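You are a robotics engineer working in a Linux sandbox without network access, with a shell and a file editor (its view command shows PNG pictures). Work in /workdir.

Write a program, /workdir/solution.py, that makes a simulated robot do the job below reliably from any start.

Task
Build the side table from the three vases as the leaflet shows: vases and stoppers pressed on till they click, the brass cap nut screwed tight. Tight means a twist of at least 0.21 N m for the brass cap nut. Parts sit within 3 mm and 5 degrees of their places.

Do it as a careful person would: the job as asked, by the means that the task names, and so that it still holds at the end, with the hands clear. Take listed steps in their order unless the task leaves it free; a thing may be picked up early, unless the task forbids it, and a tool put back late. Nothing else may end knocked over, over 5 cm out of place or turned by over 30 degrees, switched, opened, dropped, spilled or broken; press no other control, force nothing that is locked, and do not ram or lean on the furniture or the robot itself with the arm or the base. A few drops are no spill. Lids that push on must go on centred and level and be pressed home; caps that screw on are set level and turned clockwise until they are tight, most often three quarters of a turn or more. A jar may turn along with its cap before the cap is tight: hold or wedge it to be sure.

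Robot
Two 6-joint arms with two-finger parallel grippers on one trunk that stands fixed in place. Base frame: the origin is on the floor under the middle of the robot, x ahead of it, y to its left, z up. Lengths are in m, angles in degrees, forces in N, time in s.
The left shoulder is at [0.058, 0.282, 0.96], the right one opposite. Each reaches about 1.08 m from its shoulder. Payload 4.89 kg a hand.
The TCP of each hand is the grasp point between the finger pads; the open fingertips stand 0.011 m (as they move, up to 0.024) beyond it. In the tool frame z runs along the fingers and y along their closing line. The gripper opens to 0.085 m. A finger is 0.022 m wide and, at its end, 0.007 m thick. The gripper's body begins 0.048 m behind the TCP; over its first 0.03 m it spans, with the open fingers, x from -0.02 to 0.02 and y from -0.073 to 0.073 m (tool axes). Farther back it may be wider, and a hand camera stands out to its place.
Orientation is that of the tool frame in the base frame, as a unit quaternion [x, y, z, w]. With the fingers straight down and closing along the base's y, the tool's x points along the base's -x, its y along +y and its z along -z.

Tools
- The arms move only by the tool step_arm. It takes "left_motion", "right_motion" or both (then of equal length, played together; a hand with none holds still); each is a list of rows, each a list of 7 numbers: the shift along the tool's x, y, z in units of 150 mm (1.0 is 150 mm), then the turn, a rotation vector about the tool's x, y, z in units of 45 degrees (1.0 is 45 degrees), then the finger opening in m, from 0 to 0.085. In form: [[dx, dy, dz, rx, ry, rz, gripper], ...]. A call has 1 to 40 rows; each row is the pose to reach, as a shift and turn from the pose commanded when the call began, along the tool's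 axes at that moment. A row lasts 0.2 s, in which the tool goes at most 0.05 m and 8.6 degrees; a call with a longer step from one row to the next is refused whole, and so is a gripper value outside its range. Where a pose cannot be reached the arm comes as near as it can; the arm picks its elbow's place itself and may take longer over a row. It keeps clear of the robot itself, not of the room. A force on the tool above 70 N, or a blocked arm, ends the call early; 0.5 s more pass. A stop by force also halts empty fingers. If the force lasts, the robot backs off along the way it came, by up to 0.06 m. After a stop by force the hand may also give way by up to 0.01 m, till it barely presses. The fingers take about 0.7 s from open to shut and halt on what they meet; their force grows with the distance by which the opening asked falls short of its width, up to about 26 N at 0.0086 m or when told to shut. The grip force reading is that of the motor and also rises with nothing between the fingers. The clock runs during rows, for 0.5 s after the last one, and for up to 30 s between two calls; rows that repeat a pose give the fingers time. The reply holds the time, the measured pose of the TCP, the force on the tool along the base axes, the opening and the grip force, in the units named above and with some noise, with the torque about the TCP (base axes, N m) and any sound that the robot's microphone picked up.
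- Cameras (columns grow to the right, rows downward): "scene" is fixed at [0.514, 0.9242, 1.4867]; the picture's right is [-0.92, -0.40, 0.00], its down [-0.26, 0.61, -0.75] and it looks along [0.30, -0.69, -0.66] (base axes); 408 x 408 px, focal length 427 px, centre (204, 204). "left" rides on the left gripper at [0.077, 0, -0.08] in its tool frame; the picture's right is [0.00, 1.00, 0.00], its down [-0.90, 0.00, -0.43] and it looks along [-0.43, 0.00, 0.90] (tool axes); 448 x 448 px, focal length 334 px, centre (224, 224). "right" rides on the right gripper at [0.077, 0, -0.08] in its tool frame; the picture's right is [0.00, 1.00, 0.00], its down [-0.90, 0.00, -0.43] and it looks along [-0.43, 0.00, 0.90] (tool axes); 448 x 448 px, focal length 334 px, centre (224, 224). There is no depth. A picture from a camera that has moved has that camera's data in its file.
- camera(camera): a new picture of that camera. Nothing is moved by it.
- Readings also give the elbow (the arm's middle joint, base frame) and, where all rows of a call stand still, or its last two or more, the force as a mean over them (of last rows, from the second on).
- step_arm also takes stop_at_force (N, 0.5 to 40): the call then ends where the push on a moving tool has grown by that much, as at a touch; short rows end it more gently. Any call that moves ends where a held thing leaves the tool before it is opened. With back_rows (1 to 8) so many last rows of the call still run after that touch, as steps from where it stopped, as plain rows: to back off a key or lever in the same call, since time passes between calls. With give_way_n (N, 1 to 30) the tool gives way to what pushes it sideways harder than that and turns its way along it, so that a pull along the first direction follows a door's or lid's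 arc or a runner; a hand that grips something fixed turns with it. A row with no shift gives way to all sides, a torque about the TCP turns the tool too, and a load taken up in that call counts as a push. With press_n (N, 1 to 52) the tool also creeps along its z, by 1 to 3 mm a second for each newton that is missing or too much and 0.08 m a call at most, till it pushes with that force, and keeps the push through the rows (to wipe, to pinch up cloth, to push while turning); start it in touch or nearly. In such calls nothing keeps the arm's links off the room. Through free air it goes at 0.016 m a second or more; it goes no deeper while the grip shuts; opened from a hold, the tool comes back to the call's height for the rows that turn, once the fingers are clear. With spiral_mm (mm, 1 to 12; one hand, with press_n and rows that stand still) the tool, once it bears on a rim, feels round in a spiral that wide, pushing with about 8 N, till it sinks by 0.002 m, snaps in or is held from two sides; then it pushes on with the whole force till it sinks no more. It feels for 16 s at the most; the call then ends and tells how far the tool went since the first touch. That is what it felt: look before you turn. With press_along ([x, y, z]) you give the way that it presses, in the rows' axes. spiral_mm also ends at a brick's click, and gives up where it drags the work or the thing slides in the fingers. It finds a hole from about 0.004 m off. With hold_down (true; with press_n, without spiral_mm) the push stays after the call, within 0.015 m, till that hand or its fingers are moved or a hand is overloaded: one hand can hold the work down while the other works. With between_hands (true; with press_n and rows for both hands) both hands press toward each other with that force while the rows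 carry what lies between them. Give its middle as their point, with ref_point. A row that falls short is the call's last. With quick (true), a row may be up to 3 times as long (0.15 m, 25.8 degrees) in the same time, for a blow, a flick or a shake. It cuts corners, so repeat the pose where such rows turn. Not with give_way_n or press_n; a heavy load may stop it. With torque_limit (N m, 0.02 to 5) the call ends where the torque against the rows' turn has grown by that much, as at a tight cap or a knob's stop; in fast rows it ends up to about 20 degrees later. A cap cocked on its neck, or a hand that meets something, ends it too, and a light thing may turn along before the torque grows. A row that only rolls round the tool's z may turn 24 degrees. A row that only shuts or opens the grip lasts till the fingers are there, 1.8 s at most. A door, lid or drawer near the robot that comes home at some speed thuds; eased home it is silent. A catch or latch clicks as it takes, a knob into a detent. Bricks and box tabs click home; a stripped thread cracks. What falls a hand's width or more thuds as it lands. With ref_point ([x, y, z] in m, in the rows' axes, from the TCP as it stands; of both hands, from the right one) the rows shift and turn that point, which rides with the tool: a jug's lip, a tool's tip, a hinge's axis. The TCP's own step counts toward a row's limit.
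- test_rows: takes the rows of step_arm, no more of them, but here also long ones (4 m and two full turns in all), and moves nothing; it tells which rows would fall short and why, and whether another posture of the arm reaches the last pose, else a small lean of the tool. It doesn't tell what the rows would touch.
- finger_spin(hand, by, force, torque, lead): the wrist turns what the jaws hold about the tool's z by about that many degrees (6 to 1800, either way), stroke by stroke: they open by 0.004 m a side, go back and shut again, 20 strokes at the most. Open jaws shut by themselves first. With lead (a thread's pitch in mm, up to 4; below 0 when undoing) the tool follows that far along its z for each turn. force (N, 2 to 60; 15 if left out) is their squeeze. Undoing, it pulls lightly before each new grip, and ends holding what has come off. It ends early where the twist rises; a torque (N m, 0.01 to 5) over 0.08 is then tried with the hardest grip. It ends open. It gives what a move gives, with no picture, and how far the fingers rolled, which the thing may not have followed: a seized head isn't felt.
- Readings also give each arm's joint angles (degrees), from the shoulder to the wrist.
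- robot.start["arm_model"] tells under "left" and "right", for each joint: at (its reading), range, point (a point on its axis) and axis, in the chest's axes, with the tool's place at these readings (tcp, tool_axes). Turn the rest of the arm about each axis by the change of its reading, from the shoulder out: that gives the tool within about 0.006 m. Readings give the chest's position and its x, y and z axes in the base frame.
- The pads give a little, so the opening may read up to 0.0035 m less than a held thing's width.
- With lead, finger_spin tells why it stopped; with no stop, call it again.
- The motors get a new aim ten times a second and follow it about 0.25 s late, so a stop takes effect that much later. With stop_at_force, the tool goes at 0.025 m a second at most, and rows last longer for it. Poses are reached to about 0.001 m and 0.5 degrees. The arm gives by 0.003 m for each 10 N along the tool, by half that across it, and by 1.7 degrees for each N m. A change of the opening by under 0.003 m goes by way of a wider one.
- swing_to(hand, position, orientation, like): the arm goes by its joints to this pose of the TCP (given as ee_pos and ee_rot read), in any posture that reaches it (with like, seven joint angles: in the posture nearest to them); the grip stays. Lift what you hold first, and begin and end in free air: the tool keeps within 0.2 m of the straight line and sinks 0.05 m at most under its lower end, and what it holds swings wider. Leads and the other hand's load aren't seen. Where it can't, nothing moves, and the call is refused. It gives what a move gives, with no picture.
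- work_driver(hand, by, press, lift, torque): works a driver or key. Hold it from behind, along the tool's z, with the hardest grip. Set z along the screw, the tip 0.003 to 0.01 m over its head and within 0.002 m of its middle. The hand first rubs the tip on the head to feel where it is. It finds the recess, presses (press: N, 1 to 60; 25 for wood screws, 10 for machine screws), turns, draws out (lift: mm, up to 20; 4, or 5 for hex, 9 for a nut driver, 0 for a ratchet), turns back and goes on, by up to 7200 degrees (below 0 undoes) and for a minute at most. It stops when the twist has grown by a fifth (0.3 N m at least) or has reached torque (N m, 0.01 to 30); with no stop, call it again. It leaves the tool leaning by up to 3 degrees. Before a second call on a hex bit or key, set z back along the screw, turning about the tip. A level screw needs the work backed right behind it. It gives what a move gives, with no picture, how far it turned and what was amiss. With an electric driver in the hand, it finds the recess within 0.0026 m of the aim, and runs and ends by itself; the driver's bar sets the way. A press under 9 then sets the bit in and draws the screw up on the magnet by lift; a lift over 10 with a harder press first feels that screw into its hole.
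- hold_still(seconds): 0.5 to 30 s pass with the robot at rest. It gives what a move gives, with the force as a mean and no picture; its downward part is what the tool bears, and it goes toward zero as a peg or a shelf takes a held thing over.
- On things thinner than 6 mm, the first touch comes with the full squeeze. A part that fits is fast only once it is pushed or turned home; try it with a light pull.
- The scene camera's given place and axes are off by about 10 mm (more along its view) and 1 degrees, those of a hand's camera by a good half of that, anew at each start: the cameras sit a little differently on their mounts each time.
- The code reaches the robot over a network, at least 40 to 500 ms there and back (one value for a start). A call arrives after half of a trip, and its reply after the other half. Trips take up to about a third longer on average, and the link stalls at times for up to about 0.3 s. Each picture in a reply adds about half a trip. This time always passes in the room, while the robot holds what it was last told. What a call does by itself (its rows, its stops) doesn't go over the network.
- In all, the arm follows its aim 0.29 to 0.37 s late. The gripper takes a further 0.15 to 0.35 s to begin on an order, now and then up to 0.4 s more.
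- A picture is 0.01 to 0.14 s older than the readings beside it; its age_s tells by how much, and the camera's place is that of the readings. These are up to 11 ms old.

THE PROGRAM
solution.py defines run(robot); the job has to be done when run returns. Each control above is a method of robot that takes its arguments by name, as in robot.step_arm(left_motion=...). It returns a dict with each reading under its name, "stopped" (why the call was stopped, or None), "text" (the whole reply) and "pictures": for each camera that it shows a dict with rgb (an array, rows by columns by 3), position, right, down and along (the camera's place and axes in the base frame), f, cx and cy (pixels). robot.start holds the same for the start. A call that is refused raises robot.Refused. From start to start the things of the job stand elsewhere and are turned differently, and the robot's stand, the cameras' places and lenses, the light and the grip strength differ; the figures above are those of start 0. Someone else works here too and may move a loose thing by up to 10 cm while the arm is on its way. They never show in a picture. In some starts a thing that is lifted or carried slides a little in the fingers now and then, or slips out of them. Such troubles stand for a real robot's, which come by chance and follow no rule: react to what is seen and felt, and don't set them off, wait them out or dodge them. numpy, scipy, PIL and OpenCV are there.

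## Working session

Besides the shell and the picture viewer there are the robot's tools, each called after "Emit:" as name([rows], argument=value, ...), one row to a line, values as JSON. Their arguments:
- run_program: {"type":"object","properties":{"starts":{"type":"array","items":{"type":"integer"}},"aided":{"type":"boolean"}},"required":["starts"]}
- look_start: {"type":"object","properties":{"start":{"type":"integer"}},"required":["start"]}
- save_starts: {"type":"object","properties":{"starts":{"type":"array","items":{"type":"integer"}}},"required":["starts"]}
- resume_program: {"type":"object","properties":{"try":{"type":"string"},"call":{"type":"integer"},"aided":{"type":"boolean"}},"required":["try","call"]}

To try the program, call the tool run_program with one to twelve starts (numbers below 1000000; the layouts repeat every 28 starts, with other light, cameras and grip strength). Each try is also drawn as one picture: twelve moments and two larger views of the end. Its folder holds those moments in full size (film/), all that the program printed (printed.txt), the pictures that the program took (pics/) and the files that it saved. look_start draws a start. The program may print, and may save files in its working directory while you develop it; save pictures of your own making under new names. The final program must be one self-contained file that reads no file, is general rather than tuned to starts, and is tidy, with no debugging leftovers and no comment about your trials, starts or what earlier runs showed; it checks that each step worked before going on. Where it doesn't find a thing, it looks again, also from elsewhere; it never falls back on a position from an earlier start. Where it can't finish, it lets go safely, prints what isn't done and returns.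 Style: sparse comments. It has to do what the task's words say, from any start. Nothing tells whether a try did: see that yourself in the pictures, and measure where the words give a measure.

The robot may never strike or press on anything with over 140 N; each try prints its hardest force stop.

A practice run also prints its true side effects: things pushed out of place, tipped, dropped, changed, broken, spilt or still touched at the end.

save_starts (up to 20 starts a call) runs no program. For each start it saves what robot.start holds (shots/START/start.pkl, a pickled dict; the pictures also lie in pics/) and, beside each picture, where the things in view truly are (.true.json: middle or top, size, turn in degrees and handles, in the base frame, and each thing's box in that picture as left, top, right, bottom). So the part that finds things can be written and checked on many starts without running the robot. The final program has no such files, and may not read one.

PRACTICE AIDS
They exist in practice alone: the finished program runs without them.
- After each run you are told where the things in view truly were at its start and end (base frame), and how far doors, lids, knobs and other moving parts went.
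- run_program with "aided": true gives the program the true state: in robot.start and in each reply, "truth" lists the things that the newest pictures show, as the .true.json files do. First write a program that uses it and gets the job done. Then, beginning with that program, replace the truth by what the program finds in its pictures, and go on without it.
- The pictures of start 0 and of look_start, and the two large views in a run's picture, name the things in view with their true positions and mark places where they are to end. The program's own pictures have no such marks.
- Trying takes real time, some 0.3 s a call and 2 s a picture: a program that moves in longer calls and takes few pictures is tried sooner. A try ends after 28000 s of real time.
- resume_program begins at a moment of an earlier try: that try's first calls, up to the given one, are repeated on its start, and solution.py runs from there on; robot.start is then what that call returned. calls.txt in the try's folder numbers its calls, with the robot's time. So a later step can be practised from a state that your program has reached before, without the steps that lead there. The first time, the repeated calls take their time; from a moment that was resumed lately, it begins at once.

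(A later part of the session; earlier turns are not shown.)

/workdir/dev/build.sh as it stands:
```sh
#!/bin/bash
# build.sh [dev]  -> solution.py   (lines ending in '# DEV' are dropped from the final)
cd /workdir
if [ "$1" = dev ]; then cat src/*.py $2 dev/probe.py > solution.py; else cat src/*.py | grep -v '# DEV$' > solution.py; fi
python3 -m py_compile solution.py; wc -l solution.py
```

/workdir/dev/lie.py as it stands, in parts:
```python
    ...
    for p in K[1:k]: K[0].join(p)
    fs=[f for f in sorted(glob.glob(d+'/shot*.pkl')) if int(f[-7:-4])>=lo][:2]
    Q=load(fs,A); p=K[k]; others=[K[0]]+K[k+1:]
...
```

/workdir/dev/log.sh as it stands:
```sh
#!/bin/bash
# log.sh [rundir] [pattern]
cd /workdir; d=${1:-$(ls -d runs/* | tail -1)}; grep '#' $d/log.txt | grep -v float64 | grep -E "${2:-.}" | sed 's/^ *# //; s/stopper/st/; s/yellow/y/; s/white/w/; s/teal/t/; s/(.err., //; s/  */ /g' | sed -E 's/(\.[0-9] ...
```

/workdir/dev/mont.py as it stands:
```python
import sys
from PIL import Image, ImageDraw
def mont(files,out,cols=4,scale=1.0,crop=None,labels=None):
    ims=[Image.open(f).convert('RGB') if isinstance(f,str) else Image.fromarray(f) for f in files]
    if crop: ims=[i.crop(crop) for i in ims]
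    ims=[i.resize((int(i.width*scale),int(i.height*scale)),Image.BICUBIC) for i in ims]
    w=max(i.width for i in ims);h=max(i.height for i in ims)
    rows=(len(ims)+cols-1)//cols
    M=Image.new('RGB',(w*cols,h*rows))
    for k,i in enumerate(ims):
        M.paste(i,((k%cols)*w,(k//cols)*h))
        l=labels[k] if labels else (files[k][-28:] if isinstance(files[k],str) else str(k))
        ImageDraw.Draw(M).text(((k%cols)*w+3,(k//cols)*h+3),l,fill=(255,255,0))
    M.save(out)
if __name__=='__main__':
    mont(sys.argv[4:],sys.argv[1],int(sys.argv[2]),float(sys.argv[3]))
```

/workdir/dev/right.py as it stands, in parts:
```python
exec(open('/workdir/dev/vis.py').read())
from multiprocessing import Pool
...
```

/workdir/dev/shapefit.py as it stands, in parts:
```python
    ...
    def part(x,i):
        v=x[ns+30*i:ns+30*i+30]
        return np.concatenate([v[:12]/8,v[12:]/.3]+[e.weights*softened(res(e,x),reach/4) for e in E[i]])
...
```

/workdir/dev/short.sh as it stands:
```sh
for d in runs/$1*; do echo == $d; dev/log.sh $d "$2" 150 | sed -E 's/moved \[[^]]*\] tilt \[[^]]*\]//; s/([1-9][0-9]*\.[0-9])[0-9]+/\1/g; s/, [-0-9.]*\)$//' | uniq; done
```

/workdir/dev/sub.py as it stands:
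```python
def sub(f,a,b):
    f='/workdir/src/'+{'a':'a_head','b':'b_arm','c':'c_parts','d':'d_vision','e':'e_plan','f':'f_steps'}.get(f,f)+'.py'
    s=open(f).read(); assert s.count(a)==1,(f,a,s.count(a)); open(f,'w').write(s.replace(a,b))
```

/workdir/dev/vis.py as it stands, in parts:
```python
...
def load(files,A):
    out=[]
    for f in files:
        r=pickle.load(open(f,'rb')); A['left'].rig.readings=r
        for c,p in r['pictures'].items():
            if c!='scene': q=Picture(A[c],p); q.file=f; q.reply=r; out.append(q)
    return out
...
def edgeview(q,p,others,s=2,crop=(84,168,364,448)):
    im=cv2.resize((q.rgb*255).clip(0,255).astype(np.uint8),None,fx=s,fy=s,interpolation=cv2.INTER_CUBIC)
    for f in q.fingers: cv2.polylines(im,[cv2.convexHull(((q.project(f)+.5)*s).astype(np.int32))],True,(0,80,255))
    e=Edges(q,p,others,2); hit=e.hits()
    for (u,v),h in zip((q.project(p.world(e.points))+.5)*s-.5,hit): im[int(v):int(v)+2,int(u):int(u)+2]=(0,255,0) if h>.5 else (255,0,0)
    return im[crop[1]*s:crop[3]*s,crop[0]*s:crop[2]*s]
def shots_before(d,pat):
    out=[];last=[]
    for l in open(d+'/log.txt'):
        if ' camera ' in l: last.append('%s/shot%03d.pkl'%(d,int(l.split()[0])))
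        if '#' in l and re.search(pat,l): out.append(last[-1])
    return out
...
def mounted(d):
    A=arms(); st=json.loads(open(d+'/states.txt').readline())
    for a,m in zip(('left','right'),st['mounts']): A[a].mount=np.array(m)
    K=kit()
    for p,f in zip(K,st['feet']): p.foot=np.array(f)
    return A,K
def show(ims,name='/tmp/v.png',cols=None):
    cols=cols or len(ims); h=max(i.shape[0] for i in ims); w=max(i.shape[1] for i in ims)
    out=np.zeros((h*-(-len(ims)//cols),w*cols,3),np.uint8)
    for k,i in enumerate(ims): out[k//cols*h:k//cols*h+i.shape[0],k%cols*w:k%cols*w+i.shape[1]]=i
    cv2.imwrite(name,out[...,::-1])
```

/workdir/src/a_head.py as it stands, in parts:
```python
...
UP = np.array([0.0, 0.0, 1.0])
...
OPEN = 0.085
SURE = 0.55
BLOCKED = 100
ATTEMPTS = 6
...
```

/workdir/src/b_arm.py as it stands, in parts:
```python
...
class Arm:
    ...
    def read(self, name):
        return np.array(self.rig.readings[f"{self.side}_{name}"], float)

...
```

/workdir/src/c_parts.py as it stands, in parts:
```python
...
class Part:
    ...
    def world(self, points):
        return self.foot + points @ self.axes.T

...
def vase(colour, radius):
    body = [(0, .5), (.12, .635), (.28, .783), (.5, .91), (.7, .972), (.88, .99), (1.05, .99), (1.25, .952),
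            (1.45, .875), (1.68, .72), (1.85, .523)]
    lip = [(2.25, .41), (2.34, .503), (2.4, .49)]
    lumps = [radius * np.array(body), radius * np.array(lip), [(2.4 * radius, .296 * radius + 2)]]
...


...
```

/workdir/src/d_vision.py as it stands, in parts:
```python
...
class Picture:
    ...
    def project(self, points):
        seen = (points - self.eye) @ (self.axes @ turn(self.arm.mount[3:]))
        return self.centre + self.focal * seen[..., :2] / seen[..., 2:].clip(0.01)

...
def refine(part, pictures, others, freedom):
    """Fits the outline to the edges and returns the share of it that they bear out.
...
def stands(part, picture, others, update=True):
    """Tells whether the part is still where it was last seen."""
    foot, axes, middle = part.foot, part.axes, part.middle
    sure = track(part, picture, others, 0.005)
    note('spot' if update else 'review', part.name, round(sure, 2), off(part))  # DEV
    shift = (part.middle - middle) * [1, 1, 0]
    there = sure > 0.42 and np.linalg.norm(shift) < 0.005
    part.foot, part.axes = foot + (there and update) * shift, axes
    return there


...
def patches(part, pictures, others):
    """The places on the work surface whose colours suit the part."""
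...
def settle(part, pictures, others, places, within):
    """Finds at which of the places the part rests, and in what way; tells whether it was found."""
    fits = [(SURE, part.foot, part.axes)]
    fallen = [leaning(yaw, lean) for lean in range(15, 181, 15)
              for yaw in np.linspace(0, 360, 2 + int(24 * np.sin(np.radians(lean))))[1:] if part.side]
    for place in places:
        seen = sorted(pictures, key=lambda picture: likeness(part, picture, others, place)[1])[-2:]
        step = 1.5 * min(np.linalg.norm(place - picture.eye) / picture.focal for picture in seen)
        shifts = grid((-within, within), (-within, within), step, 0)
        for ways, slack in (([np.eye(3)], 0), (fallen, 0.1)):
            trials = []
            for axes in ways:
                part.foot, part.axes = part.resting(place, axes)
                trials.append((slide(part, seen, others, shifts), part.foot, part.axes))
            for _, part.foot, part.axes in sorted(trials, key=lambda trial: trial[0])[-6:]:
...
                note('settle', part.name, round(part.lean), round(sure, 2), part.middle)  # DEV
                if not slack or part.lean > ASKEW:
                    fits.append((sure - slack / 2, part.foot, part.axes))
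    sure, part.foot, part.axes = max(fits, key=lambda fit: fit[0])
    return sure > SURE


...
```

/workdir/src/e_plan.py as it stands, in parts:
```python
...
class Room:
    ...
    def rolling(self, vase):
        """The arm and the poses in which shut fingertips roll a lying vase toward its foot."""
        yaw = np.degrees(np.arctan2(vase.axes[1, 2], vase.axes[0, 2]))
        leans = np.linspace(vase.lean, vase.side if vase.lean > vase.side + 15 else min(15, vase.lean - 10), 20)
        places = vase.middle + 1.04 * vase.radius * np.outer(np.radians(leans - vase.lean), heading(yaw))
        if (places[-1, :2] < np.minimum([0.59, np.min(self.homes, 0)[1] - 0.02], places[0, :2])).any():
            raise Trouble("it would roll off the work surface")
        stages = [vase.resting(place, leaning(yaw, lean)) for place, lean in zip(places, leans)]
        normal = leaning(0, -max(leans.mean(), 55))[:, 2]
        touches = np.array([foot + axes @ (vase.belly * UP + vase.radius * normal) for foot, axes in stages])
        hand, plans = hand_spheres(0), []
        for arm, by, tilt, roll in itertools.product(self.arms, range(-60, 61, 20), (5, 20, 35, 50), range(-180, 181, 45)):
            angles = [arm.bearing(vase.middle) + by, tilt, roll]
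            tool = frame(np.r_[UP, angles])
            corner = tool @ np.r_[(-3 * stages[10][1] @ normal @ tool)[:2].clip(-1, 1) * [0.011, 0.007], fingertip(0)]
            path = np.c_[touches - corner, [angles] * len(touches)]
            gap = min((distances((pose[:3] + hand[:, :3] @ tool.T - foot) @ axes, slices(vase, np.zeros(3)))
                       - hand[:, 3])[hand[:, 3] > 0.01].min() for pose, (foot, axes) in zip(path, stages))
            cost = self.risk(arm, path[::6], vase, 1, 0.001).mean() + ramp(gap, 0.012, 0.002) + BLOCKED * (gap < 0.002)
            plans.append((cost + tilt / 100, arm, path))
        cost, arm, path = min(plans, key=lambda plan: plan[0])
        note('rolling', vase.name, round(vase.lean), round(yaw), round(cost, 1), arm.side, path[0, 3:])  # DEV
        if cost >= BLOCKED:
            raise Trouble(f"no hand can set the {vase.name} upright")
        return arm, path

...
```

Emit:
run_program(starts=[17,19,26], aided=true)

```text
start 17: the program ran to its end; ended at 907 s after 275 calls; force stops 0; side effects: none; picture: runs/029_start17/film.png
truly, at the start (base frame, m): round table base middle [0.777, 0.187, 0.763], turned -83.0 degrees; oak table top middle [0.75, 0.45, 0.796], turned -90.0 degrees; white vase middle [0.927, -0.024, 0.806], turned -68.0 degrees; white stopper middle [0.741, -0.113, 0.762], turned -78.0 degrees; teal vase middle [0.853, -0.178, 0.799], turned 174.0 degrees; teal stopper middle [0.746, -0.212, 0.762], turned -82.0 degrees; yellow vase middle [0.785, -0.007, 0.792], turned -84.0 degrees; yellow stopper middle [0.648, -0.082, 0.764], turned 44.0 degrees; brass cap nut middle [0.648, -0.203, 0.748], turned 38.0 degrees
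truly, at the end (base frame, m): round table base middle [0.777, 0.187, 0.763], turned -83.0 degrees; oak table top middle [0.75, 0.45, 0.796], turned -90.0 degrees; white vase middle [0.924, -0.015, 0.806], turned -69.0 degrees; white stopper middle [0.745, -0.119, 0.762], turned -83.0 degrees; teal vase middle [0.857, -0.185, 0.799], turned -179.0 degrees; teal stopper middle [0.746, -0.212, 0.762], turned -82.0 degrees; yellow vase middle [0.692, -0.051, 0.778], turned -79.0 degrees; yellow stopper middle [0.647, -0.09, 0.764], turned 41.0 degrees; brass cap nut middle [0.648, -0.203, 0.748], turned 38.0 degrees

start 19: the program ran to its end; ended at 946 s after 250 calls; force stops 0; side effects: none; picture: runs/029_start19/film.png
truly, at the start (base frame, m): round table base middle [0.824, 0.237, 0.763], turned -85.0 degrees; oak table top middle [0.75, 0.5, 0.796], turned -90.0 degrees; white vase middle [0.915, 0.029, 0.806], turned -75.0 degrees; white stopper middle [0.641, 0.023, 0.762], turned -93.0 degrees; teal vase middle [0.907, -0.126, 0.799], turned 177.0 degrees; teal stopper middle [0.716, -0.126, 0.762], turned -59.0 degrees; yellow vase middle [0.756, 0.044, 0.792], turned -60.0 degrees; yellow stopper middle [0.636, -0.131, 0.764], turned -165.0 degrees; brass cap nut middle [0.629, 0.221, 0.748], turned -83.0 degrees; leaflet middle [1.026, 0.439, 0.887], turned -92.0 degrees
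truly, at the end (base frame, m): round table base middle [0.824, 0.237, 0.763], turned -85.0 degrees; oak table top middle [0.75, 0.5, 0.796], turned -90.0 degrees; white vase middle [0.824, -0.058, 0.789], turned -26.0 degrees; white stopper middle [0.641, 0.023, 0.762], turned -93.0 degrees; teal vase middle [0.902, -0.119, 0.8], turned 158.0 degrees; teal stopper middle [0.716, -0.126, 0.762], turned -59.0 degrees; yellow vase middle [0.761, 0.047, 0.792], turned -71.0 degrees; yellow stopper middle [0.636, -0.131, 0.764], turned -165.0 degrees; brass cap nut middle [0.629, 0.221, 0.748], turned -83.0 degrees

start 26: the program ran to its end; ended at 761 s after 204 calls; force stops 0; side effects: none; picture: runs/029_start26/film.png
truly, at the start (base frame, m): round table base middle [0.77, 0.129, 0.763], turned -84.0 degrees; oak table top middle [0.75, 0.4, 0.796], turned -90.0 degrees; white vase middle [0.943, -0.087, 0.806], turned -106.0 degrees; white stopper middle [0.625, -0.093, 0.762], turned -94.0 degrees; teal vase middle [0.895, -0.239, 0.799], turned -55.0 degrees; teal stopper middle [0.75, -0.216, 0.762], turned -145.0 degrees; yellow vase middle [0.755, -0.1, 0.792], turned -93.0 degrees; yellow stopper middle [0.625, -0.18, 0.764], turned -90.0 degrees; brass cap nut middle [0.656, -0.267, 0.748], turned -117.0 degrees; leaflet middle [0.973, 0.26, 0.887], turned -90.0 degrees
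truly, at the end (base frame, m): round table base middle [0.77, 0.129, 0.763], turned -84.0 degrees; oak table top middle [0.75, 0.4, 0.796], turned -90.0 degrees; white vase middle [0.942, -0.015, 0.801], turned -117.0 degrees; white stopper middle [0.625, -0.093, 0.762], turned -94.0 degrees; teal vase middle [0.891, -0.224, 0.799], turned -70.0 degrees; teal stopper middle [0.75, -0.216, 0.762], turned -145.0 degrees; yellow vase middle [0.763, -0.083, 0.792], turned -63.0 degrees; yellow stopper middle [0.625, -0.18, 0.764], turned -90.0 degrees; brass cap nut middle [0.656, -0.267, 0.748], turned -117.0 degrees
```

```bash
cd /workdir; dev/short.sh 029 'FAILED|found|roll|touched|TROUBLE'
```

```text
== runs/029_start17
found w vase 105 [-0.1, 0.8, 0.6], 105
rolling w vase 105 94 3.1 left [ -12.6 50. -135. ]
touched [-0.0004 0.0007 -0.0066] [-0.1, 0.8, 0.6], 105
rolled [ 0.0012 -0.0005 0.0014] [ 1.2 -0.2 2.9] [-3.1, 26.8, -7.4], 76
found w vase 76 [0.0, -0.6, 0.9], 78
rolling w vase 76 94 2.5 right [ 1.6 50. -135. ]
touched [-0.0004 0.0003 -0.0084] [0.0, -0.6, 0.9], 78
rolled [ 0.0001 -0.0008 0.0064] [-1.1 -1.8 2.5] [-5.0, 68.4, -15.1], 17
found w vase 0 [0.7, 0.5, 0.0], 0
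found t vase 104 [-0.1, 1.1, 1.6], 112
rolling t vase 104 48 1.1 right [50.9 20. 0. ]
touched [-0.0001 0. -0.0019] [-0.1, 1.1, 1.6], 112
rolled [ 0.0005 0.0006 -0.0008] [-1.5 0.9 3.6] [14.9, 17.1, -3.4], 86
found t vase 85 [-0.9, 0.2, 1.0], 84
rolling t vase 85 45 1.8 right [50.3 35. 0. ]
touched [-0.0002 0.0011 -0.0046] [-0.9, 0.2, 1.0], 84
rolled [-0.0001 -0.0002 0.0052] [-0.1 0.2 0.4] [51.1, 51.2, -14.0], 12
found t vase 0 [0.0, 0.1, -0.2], 0
found y vase 105 [-0.4, -0.7, 0.9], 106
rolling y vase 105 173 1.3 left [-6.7 20. 0. ]
touched [ 0.0005 0.0002 -0.0025] [-0.4, -0.7, 0.9], 106
rolled [ 0.0008 -0.0004 0.0003] [-0.5 1.6 3.7] [-20.4, 2.3, -5.1], 77
found y vase 104 [-0.5, -1.0, 1.4], 106
rolling y vase 104 173 1.3 left [-6.7 20. 0. ]
touched [ 0.0006 -0.0001 -0.0027] [-0.5, -1.0, 1.4], 106
rolled [-0.0002 -0.0002 0.0005] [1.1 0.9 4.8] [-19.5, 2.0, -4.6], 78
found y vase 104 [-0.5, 0.0, 1.3], 106
rolling y vase 104 173 1.3 left [-6.7 20. 0. ]
touched [ 0.0006 0.0003 -0.0027] [-0.5, 0.0, 1.3], 106
rolled [0.0003 0.0004 0.0005] [0.6 0.2 3.4] [-20.5, 2.0, -4.7], 78
found y vase 104 [-0.3, -0.1, 1.3], 106
TROUBLE it does not stand up
found y vase 105 [-0.1, -0.1, 1.1], 106
rolling y vase 105 173 1.3 left [-6.7 20. 0. ]
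touched [-0.0004 0.0003 -0.0028] [-0.1, -0.1, 1.1], 106
rolled [ 0.0003 -0.0004 0.001 ] [0.7 0.4 3.7] [-20.1, 2.9, -5.9], 77
found y vase 104 [-0.6, -0.6, 1.3], 106
rolling y vase 104 175 1.3 left [-6.7 20. 0. ]
touched [ 0.0003 -0.0001 -0.0031] [-0.6, -0.6, 1.3], 106
rolled [0.0006 0.0007 0.0004] [0.4 1. 4.7] [-20.6, 0.4, -4.7], 78
found y vase 104 [-0.5, -0.8, 1.5], 106
rolling y vase 104 175 1.3 left [-6.8 20. 0. ]
touched [ 0.0001 -0.0001 -0.003 ] [-0.5, -0.8, 1.5], 106
rolled [ 0. -0. 0.0008] [0.5 0.9 4.3] [-20.5, 1.2, -4.5], 79
found y vase 104 [-0.3, -0.8, 1.4], 106
TROUBLE it does not stand up
== runs/029_start19
TROUBLE the w vase is nowhere to be seen
found t vase 0 [-0.1, 0.3, -0.2], 0
found t vase 106 [0.2, -0.4, 0.2], 106
rolling t vase 106 49 1.4 right [ 55.2 35. 180. ]
touched [ 0.0002 0. -0.0027] [0.2, -0.4, 0.2], 106
rolled [-0.0002 -0.0002 0.0005] [1.6 0.2 3. ] [16.2, 17.6, -6.8], 77
found t vase 105 [-0.9, -0.8, -0.4], 106
rolling t vase 105 51 1.4 right [ 55.3 35. 180. ]
touched [ 0.0005 0.0004 -0.0026] [-0.9, -0.8, -0.4], 106
rolled [-0.0004 -0.0011 0.0004] [-0.2 1.1 2.9] [14.1, 18.2, -7.4], 76
found t vase 105 [-0.4, -0.9, -0.3], 106
rolling t vase 105 56 1.4 right [ 55.3 35. 180. ]
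touched [-0.0005 0.0004 -0.0025] [-0.4, -0.9, -0.3], 106
rolled [-0.0005 0.0006 0.0002] [-1. -0.3 3.5] [12.6, 19.1, -7.3], 77
found t vase 106 [-1.3, 0.3, 0.4], 106
TROUBLE it does not stand up
found t vase 105 [-0.7, -0.4, -0.2], 106
rolling t vase 105 61 1.4 right [ 55.4 35. 180. ]
touched [-0.0001 -0.0004 -0.0024] [-0.7, -0.4, -0.2], 106
rolled [-0.0002 0.0001 0.0001] [-0.7 0.2 2.8] [11.3, 19.6, -7.2], 78
found t vase 85 [0.2, -0.2, -0.2], 84
rolling t vase 85 62 1.8 right [ 54.7 35. 180. ]
touched [ 0.0008 0.0007 -0.005 ] [0.2, -0.2, -0.2], 84
rolled [ 0.0001 -0.0009 0.0053] [ 0.2 -1.2 0.8] [31.2, 65.8, -15.2], 12
found t vase 0 [2.8, -2.0, -1.2], 4
found y vase 104 [-0.3, -0.6, -0.3], 104
rolling y vase 104 6 1.4 right [ 82.6 20. 180. ]
touched [ 0.0006 -0.0012 -0.0018] [-0.3, -0.6, -0.3], 104
rolled [-0.0002 0.0006 -0.0006] [ 1.2 -0.6 5.8] [19.7, 0.4, -5.3], 77
found y vase 76 [-1.1, -1.2, 0.7], 81
rolling y vase 76 5 1.7 left [-76.5 5. -90. ]
touched [-0.0005 -0.0009 -0.0015] [-1.1, -1.2, 0.7], 81
rolled [ 0.0008 -0. 0.0034] [-0.7 0. 3.4] [50.9, 3.8, -12.3], 22
found y vase 0 [0.5, -0.1, -0.4], 0
== runs/029_start26
TROUBLE the w vase is nowhere to be seen
found t vase 104 [1.0, 1.1, 1.6], 111
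rolling t vase 104 41 1.2 right [27.7 20. 0. ]
touched [ 0.0011 -0.0007 -0.0026] [1.0, 1.1, 1.6], 111
rolled [ 0. -0.001 -0.0009] [-0.8 0.2 3.5] [18.0, 15.1, -2.4], 84
found t vase 92 [0.2, -0.5, 1.7], 91
rolling t vase 92 39 1.8 right [47.2 35. 0. ]
touched [ 0.0004 0.0002 -0.0053] [0.2, -0.5, 1.7], 91
rolled [-0.0003 -0.0004 0.0059] [-1.1 -0.2 0.6] [60.2, 48.5, -15.3], 13
found t vase 0 [0.4, 0.7, -0.2], 0
found y vase 104 [-0.3, -0.6, 0.7], 106
rolling y vase 104 139 1.3 right [ -39.3 20. -180. ]
touched [ 0.0005 0.0002 -0.0026] [-0.3, -0.6, 0.7], 106
rolled [ 0.0007 -0.0003 0.0003] [-0.4 -0.7 3.6] [-14.3, 13.4, -5.3], 78
found y vase 104 [-0.2, 0.6, 0.4], 106
rolling y vase 104 139 1.3 right [ -39.3 20. -180. ]
touched [-0.0005 -0.0002 -0.003 ] [-0.2, 0.6, 0.4], 106
rolled [-0.0002 -0.0005 0.001 ] [0.6 0.7 4.2] [-15.2, 13.6, -5.6], 78
found y vase 75 [-0.5, 0.6, 0.9], 77
rolling y vase 75 134 1.6 left [ -45.1 5. -180. ]
touched [-0.0013 -0.0002 -0.0028] [-0.5, 0.6, 0.9], 77
rolled [ 0.0002 -0.0004 0.0031] [ 1.1 -1.1 1.4] [-37.5, 37.6, -12.1], 17
found y vase 0 [0.3, 0.6, -0.4], 0
```

```bash
cd /workdir
for s in 19 26; do n=$(grep -n -m1 "white vase is nowhere" runs/029_start$s/log.txt | cut -d: -f1); head -$n runs/029_start$s/log.txt | sed -n '/review white vase/,$p' | awk '/settle/ {if ($6>m) {m=$6; l=$0}} /camera/ {if (m) print l; m=0; printf "%s ", $1}'; echo; done; python3 - <<'E'
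exec(open('/workdir/dev/vis.py').read())
ims=[]
for d in ('runs/029_start19','runs/029_start26'):
    A,K=mounted(d); f=shots_before(d,'settle white') or shots_before(d,'nowhere')
    fs=sorted(glob.glob(d+'/shot*.pkl')); i=fs.index(f[0]); Q=load(fs[i-1:i+1],A); p=K[1]; O=K[:1]+K[2:]
    t=[t for t in Q[0].reply['truth'] if t['name']=='white vase']; print(f[0],t,patches(p,Q,O))
    SURE=0.2; settle(p,Q,O,[np.r_[t[0]['centre'][:2],.74]],.02); print(p.lean,p.middle)
    for q in Q:
        u,v=q.project(p.middle).astype(int).clip(90,358); ims.append(edgeview(q,p,O,2,(u-90,v-90,u+90,v+90)))
show(ims)
E
```

```text
50 52    # settle white vase 108 0.61 [ 0.8285 -0.0511  0.7947]
54 56    # settle white vase 105 0.56 [ 0.828  -0.0519  0.793 ]
58    # settle white vase 105 0.57 [ 0.8281 -0.0523  0.7931]
60    # settle white vase 105 0.57 [ 0.8281 -0.0523  0.7931]
62    # settle white vase 105 0.57 [ 0.8281 -0.0523  0.7931]
64    # settle white vase 105 0.57 [ 0.8281 -0.0523  0.7931]
67 
48 50    # settle white vase 59 0.63 [ 0.9427 -0.0217  0.7968]
52 54    # settle white vase 73 0.53 [ 0.9424 -0.0211  0.7967]
56    # settle white vase 59 0.55 [ 0.9423 -0.0222  0.7976]
58    # settle white vase 73 0.64 [ 0.9439 -0.0212  0.7946]
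60 62    # settle white vase 58 0.56 [ 0.9425 -0.0219  0.7979]
64    # settle white vase 72 0.6 [ 0.9432 -0.0206  0.7961]
66 68    # settle white vase 58 0.56 [ 0.9424 -0.022   0.7979]
70    # settle white vase 73 0.53 [ 0.9427 -0.0207  0.7966]
73 
runs/029_start19/shot052.pkl [{'name': 'white vase', 'centre': [0.825, -0.058, 0.789], 'size': [0.11, 0.11, 0.132], 'yaw': -25.0, 'tilt': 111, 'foot_top_z': [0.702, 0.876]}] [array([ 0.83, -0.05,  0.74]), array([1.  , 0.36, 0.74]), array([0.94, 0.42, 0.74]), array([0.96, 0.28, 0.74])]
108.21929914244441 [ 0.83 -0.05  0.79]
runs/029_start26/shot050.pkl [{'name': 'white vase', 'centre': [0.942, -0.015, 0.801], 'size': [0.11, 0.11, 0.132], 'yaw': -117.0, 'tilt': 61, 'foot_top_z': [0.71, 0.892]}] [array([ 0.94, -0.03,  0.74]), array([0.98, 0.15, 0.74]), array([0.77, 0.  , 0.74]), array([0.96, 0.23, 0.74]), array([0.94, 0.06, 0.74])]
59.24522121836003 [ 0.94 -0.02  0.8 ]
```

View /tmp/v.png

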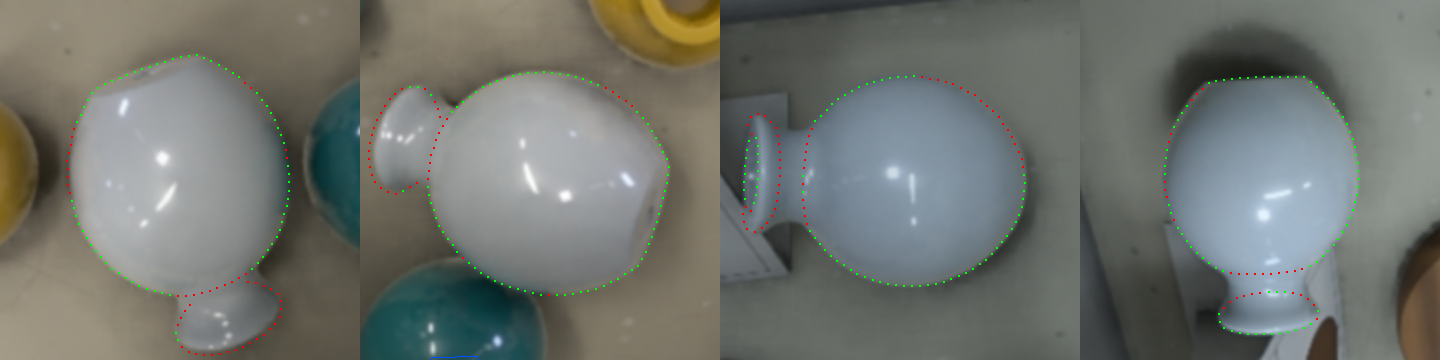

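```bash
cd /workdir; python3 - <<'E'
exec(open('dev/sub.py').read())
sub('d','''                sure = refine(part, seen, others, np.diag([0.01, 0.01, slack / 70, slack, slack, slack]))
''','''                freedom = np.diag([0.01, 0.01, slack / 70, slack, slack, slack])
                freedom[3:, :3] = np.cross(freedom[3:, 3:], part.world(part.waist * UP) - part.middle)
                sure = refine(part, seen, others, freedom)
''')
sub('d','fits = [(SURE, part.foot, part.axes)]','fits = [(LIKELY, part.foot, part.axes)]')
sub('d','''key=lambda fit: fit[0])
    return sure > SURE''','''key=lambda fit: fit[0])
    return sure > LIKELY''')
sub('d','sure > 0.42 and','sure > LIKELY and')
sub('a','SURE = 0.55\n','SURE, LIKELY = 0.55, 0.42\n')
sub('e','vase.side if vase.lean > vase.side + 15 else min(15, vase.lean - 10)','min(15, vase.lean - 10)')
E
dev/build.sh dev "dev/topple2.py"
```

```text
1512 solution.py
```

Emit:
run_program(starts=[19,22], aided=true)

```text
start 19: the program ran to its end; ended at 492 s after 151 calls; force stops 0; side effects: none; picture: runs/030_start19/film.png
truly, at the start (base frame, m): round table base middle [0.824, 0.237, 0.763], turned -85.0 degrees; oak table top middle [0.75, 0.5, 0.796], turned -90.0 degrees; white vase middle [0.915, 0.029, 0.806], turned -75.0 degrees; white stopper middle [0.641, 0.023, 0.762], turned -93.0 degrees; teal vase middle [0.907, -0.126, 0.799], turned 177.0 degrees; teal stopper middle [0.716, -0.126, 0.762], turned -59.0 degrees; yellow vase middle [0.756, 0.044, 0.792], turned -60.0 degrees; yellow stopper middle [0.636, -0.131, 0.764], turned -165.0 degrees; brass cap nut middle [0.629, 0.221, 0.748], turned -83.0 degrees; leaflet middle [1.026, 0.439, 0.887], turned -92.0 degrees
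truly, at the end (base frame, m): round table base middle [0.824, 0.237, 0.763], turned -85.0 degrees; oak table top middle [0.75, 0.5, 0.796], turned -90.0 degrees; white vase middle [0.875, 0.008, 0.806], turned -13.0 degrees; white stopper middle [0.641, 0.023, 0.762], turned -93.0 degrees; teal vase middle [0.9, -0.125, 0.799], turned -173.0 degrees; teal stopper middle [0.714, -0.127, 0.762], turned -57.0 degrees; yellow vase middle [0.748, 0.067, 0.792], turned -38.0 degrees; yellow stopper middle [0.636, -0.131, 0.764], turned -165.0 degrees; brass cap nut middle [0.629, 0.221, 0.748], turned -83.0 degrees

start 22: the program ran to its end; ended at 282 s after 104 calls; force stops 0; side effects: none; picture: runs/030_start22/film.png
truly, at the start (base frame, m): round table base middle [0.742, 0.225, 0.763], turned -84.0 degrees; oak table top middle [0.75, 0.5, 0.796], turned -90.0 degrees; white vase middle [0.967, 0.065, 0.806], turned -114.0 degrees; white stopper middle [0.723, -0.072, 0.762], turned -87.0 degrees; teal vase middle [0.924, -0.118, 0.799], turned 93.0 degrees; teal stopper middle [0.798, -0.114, 0.762], turned -93.0 degrees; yellow vase middle [0.738, 0.034, 0.792], turned 156.0 degrees; yellow stopper middle [0.672, -0.158, 0.764], turned 142.0 degrees; brass cap nut middle [0.621, 0.041, 0.748], turned 6.0 degrees; leaflet middle [0.99, 0.386, 0.887], turned -100.0 degrees
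truly, at the end (base frame, m): round table base middle [0.742, 0.225, 0.763], turned -84.0 degrees; oak table top middle [0.75, 0.5, 0.796], turned -90.0 degrees; white vase middle [0.967, 0.065, 0.806], turned -114.0 degrees; white stopper middle [0.723, -0.072, 0.762], turned -87.0 degrees; teal vase middle [0.879, -0.09, 0.799], turned 94.0 degrees; teal stopper middle [0.798, -0.114, 0.762], turned -93.0 degrees; yellow vase middle [0.742, 0.03, 0.792], turned 162.0 degrees; yellow stopper middle [0.672, -0.158, 0.764], turned 142.0 degrees; brass cap nut middle [0.621, 0.041, 0.748], turned 6.0 degrees
```

```bash
cd /workdir; dev/short.sh 030 'FAILED|found|roll|TROUBLE'
```

```text
== runs/030_start19
found w vase 110 [-1.6, -0.1, 1.3], 112
rolling w vase 110 -114 1.8 right [57.8 20. 0. ]
rolled [ 0.0011 0.0001 -0.0059] [ 0.8 0.2 -0.5] [-44.6, -94.1, -20.7], 16
found w vase 0 [0.4, -0.4, 0.0], 0
found t vase 106 [-0.1, -0.1, -0.4], 106
rolling t vase 106 169 1.8 right [ -6.6 20. -180. ]
rolled [ 0.0004 0.0004 -0.0006] [1. 0.9 0.6] [-88.1, 18.9, -18.4], 11
found t vase 0 [0.2, -0.3, -0.2], 0
found y vase 0 [0.0, 0.2, -0.4], 0
found y vase 104 [-0.3, -0.6, 0.5], 106
rolling y vase 104 153 1.9 right [ -28.9 20. -180. ]
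rolled [ 0.0002 -0.0002 -0.0035] [-0.6 -0.6 0.6] [-67.3, 33.4, -17.5], 16
found y vase 0 [0.2, -0.4, -0.4], 0
== runs/030_start22
TOPPLE FAILED the right arm fell short
found w vase 0 [-0.3, -0.5, 0.0], 0
found t vase 0 [-0.2, -0.8, -0.2], 0
found y vase 107 [0.1, -1.5, 0.6], 106
rolling y vase 107 -5 2.1 right [ 81.0 5. -90. ]
rolled [ 0.0004 0.0003 -0.0003] [-0.6 0.5 -0.6] [74.1, -8.5, -17.4], 17
found y vase 0 [-0.8, -0.2, -0.4], 0
```

```bash
cd /workdir && ls && wc -l src/*.py && cat dev/build.sh
```

```text
__pycache__
dev
pics
runs
shots
solution.py
src
start0
view
   51 src/a_head.py
  211 src/b_arm.py
   86 src/c_parts.py
  300 src/d_vision.py
  266 src/e_plan.py
  523 src/f_steps.py
 1437 total
#!/bin/bash
# build.sh [dev]  -> solution.py   (lines ending in '# DEV' are dropped from the final)
cd /workdir
if [ "$1" = dev ]; then cat src/*.py $2 dev/probe.py > solution.py; else cat src/*.py | grep -v '# DEV$' > solution.py; fi
python3 -m py_compile solution.py; wc -l solution.py
```

```bash
cd /workdir && cat src/a_head.py src/b_arm.py src/c_parts.py
```

```text
"""Builds the vase side table: base, three vases with stoppers, oak top, cap nut."""
import contextlib
import functools
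import itertools

import cv2
import numpy as np
from scipy.optimize import least_squares
from scipy.sparse.csgraph import dijkstra
from scipy.spatial.transform import Rotation

UP = np.array([0.0, 0.0, 1.0])
TABLE = 0.74
OPEN = 0.085
SURE, LIKELY = 0.55, 0.42
BLOCKED = 100
ATTEMPTS = 6
ASKEW = 7
ENGAGED = 0.0095
THREAD = 0.0077
PITCH = 0.00125
TILTS = (45, 38, 52, 30, 58, 20, 10)
CAMERA = np.array([0.077, 0.0, -0.08])
GAZE = np.array([-0.43, 0.0, 0.9])
SPINS = Rotation.from_rotvec(np.outer(np.arange(0, 360, 15), UP), degrees=True).as_matrix()


class Trouble(Exception):
    """A step did not work."""


def unit(v):
    return v / np.maximum(np.linalg.norm(v, axis=-1, keepdims=True), 1e-12)


def turn(vector):
    return Rotation.from_rotvec(vector).as_matrix()


def turn_of(matrix):
    return Rotation.from_matrix(matrix).as_rotvec()


def heading(yaw):
    return np.array([np.cos(np.radians(yaw)), np.sin(np.radians(yaw)), 0.0])


def dot(a, b):
    return (a * b).sum(-1)


def frame(pose):
    """Tool axes of poses given as x, y, z, yaw, tilt from straight down, roll."""
    angles = np.asarray(pose, float)[..., 3:] * [1, -1, 1] + [0, 180, 0]
    return Rotation.from_euler("ZYZ", angles, degrees=True).as_matrix()


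def angles_of(axes, yaw, roll=0):
    """Yaw, tilt and roll of tool axes, in the form that is nearest to the given yaw and roll."""
    a, b, c = Rotation.from_matrix(axes).as_euler("ZYZ", degrees=True).T
    flips = np.round((a - yaw) / 180)
    a, c = a - 180 * flips, c - 180 * flips
    return np.stack([a, (180 - b) * (-1) ** flips, c - 360 * np.round((c - a + yaw - roll) / 360)], -1)


def leaning(yaw, lean):
    return Rotation.from_euler("ZY", [yaw, lean], degrees=True).as_matrix()


def sampled(waypoints, step, angle=7.5):
    """Poses along the waypoints, the first one left out."""
    path = []
    for a, b in zip(waypoints, waypoints[1:]):
        axes = frame(np.linspace(a, b, 13))
        sweep = 12 * np.linalg.norm(turn_of(axes[1:] @ axes[:-1].transpose(0, 2, 1)), axis=1).max()
        count = int(max(np.linalg.norm(np.subtract(b, a)[:3]) / step, np.degrees(sweep) / angle)) + 1
        path.append(np.linspace(a, b, count + 1)[1:])
    return np.concatenate(path)


def arc(start, end):
    return np.linspace(start, end, int(abs(end - start) / 7.2) + 2)[1:]


def shifted(pose, shift):
    return np.r_[pose[:3] + shift, pose[3:]]


def fingertip(width):
    return 0.024 - 0.013 * abs(width / OPEN) ** 2.4


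class Rig:
    """The robot with its newest readings and the sounds it has picked up."""

    def __init__(self, robot):
        self.robot = robot
        self.readings = dict(robot.start)
        self.sounds = ""
        self.arms = Arm(self, "left"), Arm(self, "right")

    def call(self, tool, **arguments):
        try:
            reply = getattr(self.robot, tool)(**arguments)
        except self.robot.Refused as refusal:
            raise Trouble(f"{tool} was refused: {refusal}") from refusal
        self.readings.update(reply)
        self.sounds += str(reply.get("heard", ""))
        return reply


class Arm:
    LOW = np.array([-100, -90, 10, -60, 25, -173])
    HIGH = np.array([62, 100, 148, 265, 142, 173])

    def __init__(self, rig, side):
        self.rig, self.side = rig, side
        self.sign = 1 if side == "left" else -1
        self.angles = np.zeros(3)
        self.opening = OPEN
        self.mount = np.zeros(6)
        self.held = self.held_foot = self.held_axes = None

    def read(self, name):
        return np.array(self.rig.readings[f"{self.side}_{name}"], float)

    @property
    def other(self):
        return self.rig.arms[self.sign > 0]

    @property
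    def place(self):
        return self.read("ee_pos")

    @property
    def axes(self):
        return Rotation.from_quat(self.read("ee_rot")).as_matrix()

    @property
    def pose(self):
        return np.r_[self.place, self.angles]

    @property
    def width(self):
        return float(self.read("grip_width"))

    @property
    def wrist(self):
        return 1 if self.read("joint angles")[5] > 0 else -1

    def boxes(self):
        """The corners of boxes round the fingers and the palm."""
        half, tip = self.width / 2, fingertip(self.width)
        boxes = [((-.011, .011), (half, half + .008), (-.03, tip)),
                 ((-.013, .013), (half + .005, half + .015), (-.04, tip - .012)),
                 ((-.02, .02), (half, half + .06), (-.06, tip - .04)),
                 ((-.02, .02), (0, .05), (-.06, -.048))]
        return [self.place + np.array(list(itertools.product(*box))) * [1, side, 1] @ self.axes.T
                for box in boxes for side in (1, -1)]

    def bearing(self, point):
        """The yaw of the arm's plane when it reaches for a point."""
        x, y = point[0] - 0.06, 0.42 - self.sign * point[1]
        return -self.sign * np.degrees(np.arctan2(y, x) - np.arcsin(0.134 / np.hypot(x, y)))

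    def solve(self, poses, wrist=1):
        """Joint angles, spare reach and points along wrist and forearm for each pose."""
        mirror = np.array([1, -self.sign, 1])
        shoulder = np.array([0.06, -0.42, 0.96])
        axes = frame(poses)
        x, z = axes[:, :, 0] * mirror, axes[:, :, 2] * mirror
        outer = poses[:, :3] * mirror - 0.242 * z - shoulder
        q1 = np.arctan2(outer[:, 1], outer[:, 0]) - np.arcsin(0.134 / np.hypot(*outer.T[:2]).clip(0.135))
        ahead = np.column_stack([np.cos(q1), np.sin(q1), 0 * q1])
        inward = np.cross(UP, ahead)
        link = wrist * unit(np.cross(z, inward))
        inner = outer - 0.1 * link
        span = np.hypot(dot(inner, ahead), inner[:, 2])
        q3 = np.arccos(np.clip((span**2 - 0.425**2 - 0.392**2) / (2 * 0.425 * 0.392), -1, 1))
        q2 = np.arctan2(dot(inner, ahead), inner[:, 2]) - np.arctan2(0.392 * np.sin(q3), 0.425 + 0.392 * np.cos(q3))
        q4 = q2 + q3 + np.arctan2(link[:, 2], dot(link, ahead))
        q5 = wrist * np.arccos(dot(z, inward).clip(-1, 1))
        q6 = np.arctan2(dot(np.cross(x, link), z), -dot(link, x))
        joints = np.degrees([q1, q2, q3, q4, q5, q6]).T
        if wrist > 0:
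            wound = self.sign * (poses[:, 3] - poses[:, 5]) + joints[:, 0]
            joints[:, 5] += 360 * np.round((wound - joints[:, 5]) / 360)
        elbow = 0.425 * (np.sin(q2)[:, None] * ahead + np.cos(q2)[:, None] * UP)
        end = inner - 0.127 * inward
        points = [outer, (outer + inner) / 2, inner, (inner + end) / 2, *np.linspace(end, elbow, 7)[:4]]
        return joints, 0.817 - span, (np.stack(points, 1) + shoulder) * mirror

    def follow(self, path, settle=1, **options):
        """Plays the poses; tells why it stopped, or None."""
        for poses in np.array_split(path, (len(path) - 1) // 22 + 1):
            poses = np.r_[poses, poses[-1:].repeat(settle, 0)]
            if np.linalg.norm(turn_of(self.axes.T @ frame(poses[0]))) > np.radians(8.4):
                poses = np.r_[[self.pose], poses]
            shifts = (poses[:, :3] - self.place) @ self.axes
            turns = np.degrees(turn_of(self.axes.T @ frame(poses)))
            try:
                reply = self.play(np.c_[shifts / 0.15, turns / 45], **options)
            finally:
                misses = np.c_[poses[:, :3] - self.place, 0.3 * turn_of(self.axes.T @ frame(poses))]
                self.angles = poses[np.linalg.norm(misses, axis=1).argmin(), 3:]
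            if any("out of reach" in key for key in reply):
                raise Trouble(f"the {self.side} arm fell short")
            if reply["stopped"]:
                return reply["stopped"]
        return None

    def play(self, rows, **options):
        motion = [[*map(float, row), float(self.opening)] for row in rows]
        reply = self.rig.call("step_arm", **{f"{self.side}_motion": motion}, **options)
        if self.held:
            self.carry_along()
            if self.width < 0.5 * self.held.girth:
                self.held = None
                raise Trouble("it slipped out of the fingers")
        return reply

    def go(self, *waypoints, step=0.04, **options):
        return self.follow(sampled([self.pose, *waypoints], step), **options)

    def nudge(self, shift, **options):
        return self.play([np.r_[shift @ self.axes / 0.15, 0, 0, 0]] * 4, **options)

    def rest(self, seconds=0.6):
        """The mean force on the tool at rest."""
        self.rig.call("hold_still", seconds=seconds)
        return self.read("force")

    def grip(self, opening):
        self.opening, self.held = opening, None
        self.play(np.zeros((2, 6)))

    def take(self, part):
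        self.held = part
        self.held_foot, self.held_axes = (part.foot - self.place) @ self.axes, self.axes.T @ part.axes

    def carry_along(self):
        self.held.foot, self.held.axes = self.place + self.axes @ self.held_foot, self.axes @ self.held_axes

    def carrying(self, foot, yaw=None):
        """The pose that holds the carried part upright with its foot at this place."""
        angles = np.r_[self.angles[0] if yaw is None else yaw, self.angles[1:]]
        axes = frame(np.r_[foot, angles])
        axes = turn(np.cross(axes @ self.held_axes[:, 2], UP)) @ axes
        return np.r_[foot - axes @ self.held_foot, angles_of(axes, angles[0], angles[2])]

    def picture(self):
        return Picture(self, self.rig.call("camera", camera=self.side)["pictures"][self.side])

    def swing(self, pose, wrist):
        joints = self.solve(pose[None], wrist)[0][0]
        self.rig.call("swing_to", hand=self.side, position=pose[:3].tolist(), like=np.insert(joints, 2, 0).tolist(),
                      orientation=Rotation.from_matrix(frame(pose)).as_quat().tolist())
        self.angles = pose[3:]
        if self.wrist != wrist or np.linalg.norm(self.place - pose[:3]) > 0.02:
            raise Trouble(f"the {self.side} arm did not swing over")


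def revolved(profile, count):
    """Points on the rings of a profile of (height, radius) pairs."""
    angles = np.linspace(0, 2 * np.pi, count, endpoint=False)
    return np.array([(r * np.cos(a), r * np.sin(a), z) for z, r in profile for a in angles])


class Part:
    """A turned part, made of convex lumps and sharp rings given as (height, radius) pairs in mm.

    It is gripped at the height waist, where it is girth wide. It goes sink deep into the
    part below, carries the next one at the height seat, and waits rest above the work surface.
    If it can fall over, its axis leans by the angle side when it lies on its side.
    """

    def __init__(self, name, colour, lumps, seat, waist=0, girth=0, sink=0, rest=0, side=0):
        self.name, self.colour, self.side = name, colour, side
        self.seat, self.waist, self.girth, self.sink = np.array([seat, waist, girth, sink]) / 1000
        self.rest = TABLE + rest / 1000
        self.lumps = [np.array(lump, float) / 1000 for lump in lumps]
        self.shells = [revolved(lump, 72) for lump in self.lumps]
        self.radius, self.belly = max((r, z) for z, r in self.lumps[0])
        self.stand(np.zeros(3))

    def resting(self, place, axes):
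        lowest = min((shell @ axes[2]).min() for shell in self.shells)
        return np.r_[place[:2] - self.belly * axes[:2, 2], self.rest - lowest], axes

    def stand(self, place):
        self.foot, self.axes = self.resting(place, np.eye(3))

    @property
    def middle(self):
        return self.world(self.belly * UP)

    @property
    def handle(self):
        """The point for the finger pads to meet at."""
        x, y, z = self.world(self.waist * UP)
        return np.array([x, y, max(z, TABLE + 0.0115)])

    @property
    def lean(self):
        return np.degrees(np.arccos(self.axes[2, 2].clip(-1, 1)))

    def world(self, points):
        return self.foot + points @ self.axes.T

    def place_for(self, part):
        return self.world((self.seat - part.sink) * UP)

    def join(self, part):
        self.lumps += [lump + [self.seat - part.sink, 0] for lump in part.lumps if lump[0, 0] >= part.sink]
        self.shells = [revolved(lump, 72) for lump in self.lumps]
        self.seat += part.seat - part.sink


def vase(colour, radius):
    body = [(0, .5), (.12, .635), (.28, .783), (.5, .91), (.7, .972), (.88, .99), (1.05, .99), (1.25, .952),
            (1.45, .875), (1.68, .72), (1.85, .523)]
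    lip = [(2.25, .41), (2.34, .503), (2.4, .49)]
    lumps = [radius * np.array(body), radius * np.array(lip), [(2.4 * radius, .296 * radius + 2)]]
    return Part(f"{colour} vase", colour, lumps, 2.4 * radius, waist=2.34 * radius, girth=1.01 * radius, side=78)


def stopper(colour, radius, peg):
    plug = [(0, .55 * radius - 2), (2, .55 * radius), (15, .55 * radius)]
    lumps = [[(15, radius - .6), (26.5, radius - .4)], [(26, radius - .4)], peg, plug]
    return Part(f"{colour} stopper", colour, lumps, 27, waist=23, girth=2 * radius, sink=15, side=76 - radius)


def kit():
    """The parts in the leaflet's order."""
    peg, stud = [(27, 4.8), (43, 4.8), (45, 3)], [(27, 3.8), (47, 3.8), (49, 2.5)]
    base = [[(0, 103), (2, 104.8), (21, 104.8), (28, 100.1)], [(z + 1, r) for z, r in peg]]
    top = [[(0, 122.5), (2.5, 125), (10, 125), (12, 123)], [(10.3, 125)], [(12, 4.7)]]
    nut = [[(0, 15), (1.1, 16), (13, 16), (16.1, 13.1)], [(16.1, 13.1)], [(0, 15)]]
    return [
        Part("base", "wood", base, 28),
        vase("white", 55), stopper("white", 29, peg),
        vase("teal", 49), stopper("teal", 26, peg),
        vase("yellow", 43), stopper("yellow", 23, stud),
        Part("oak top", "wood", top, 12, waist=6, girth=12, rest=50),
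        Part("cap nut", "yellow", nut, 16, waist=11.5, girth=31.5, side=88),
    ]
```

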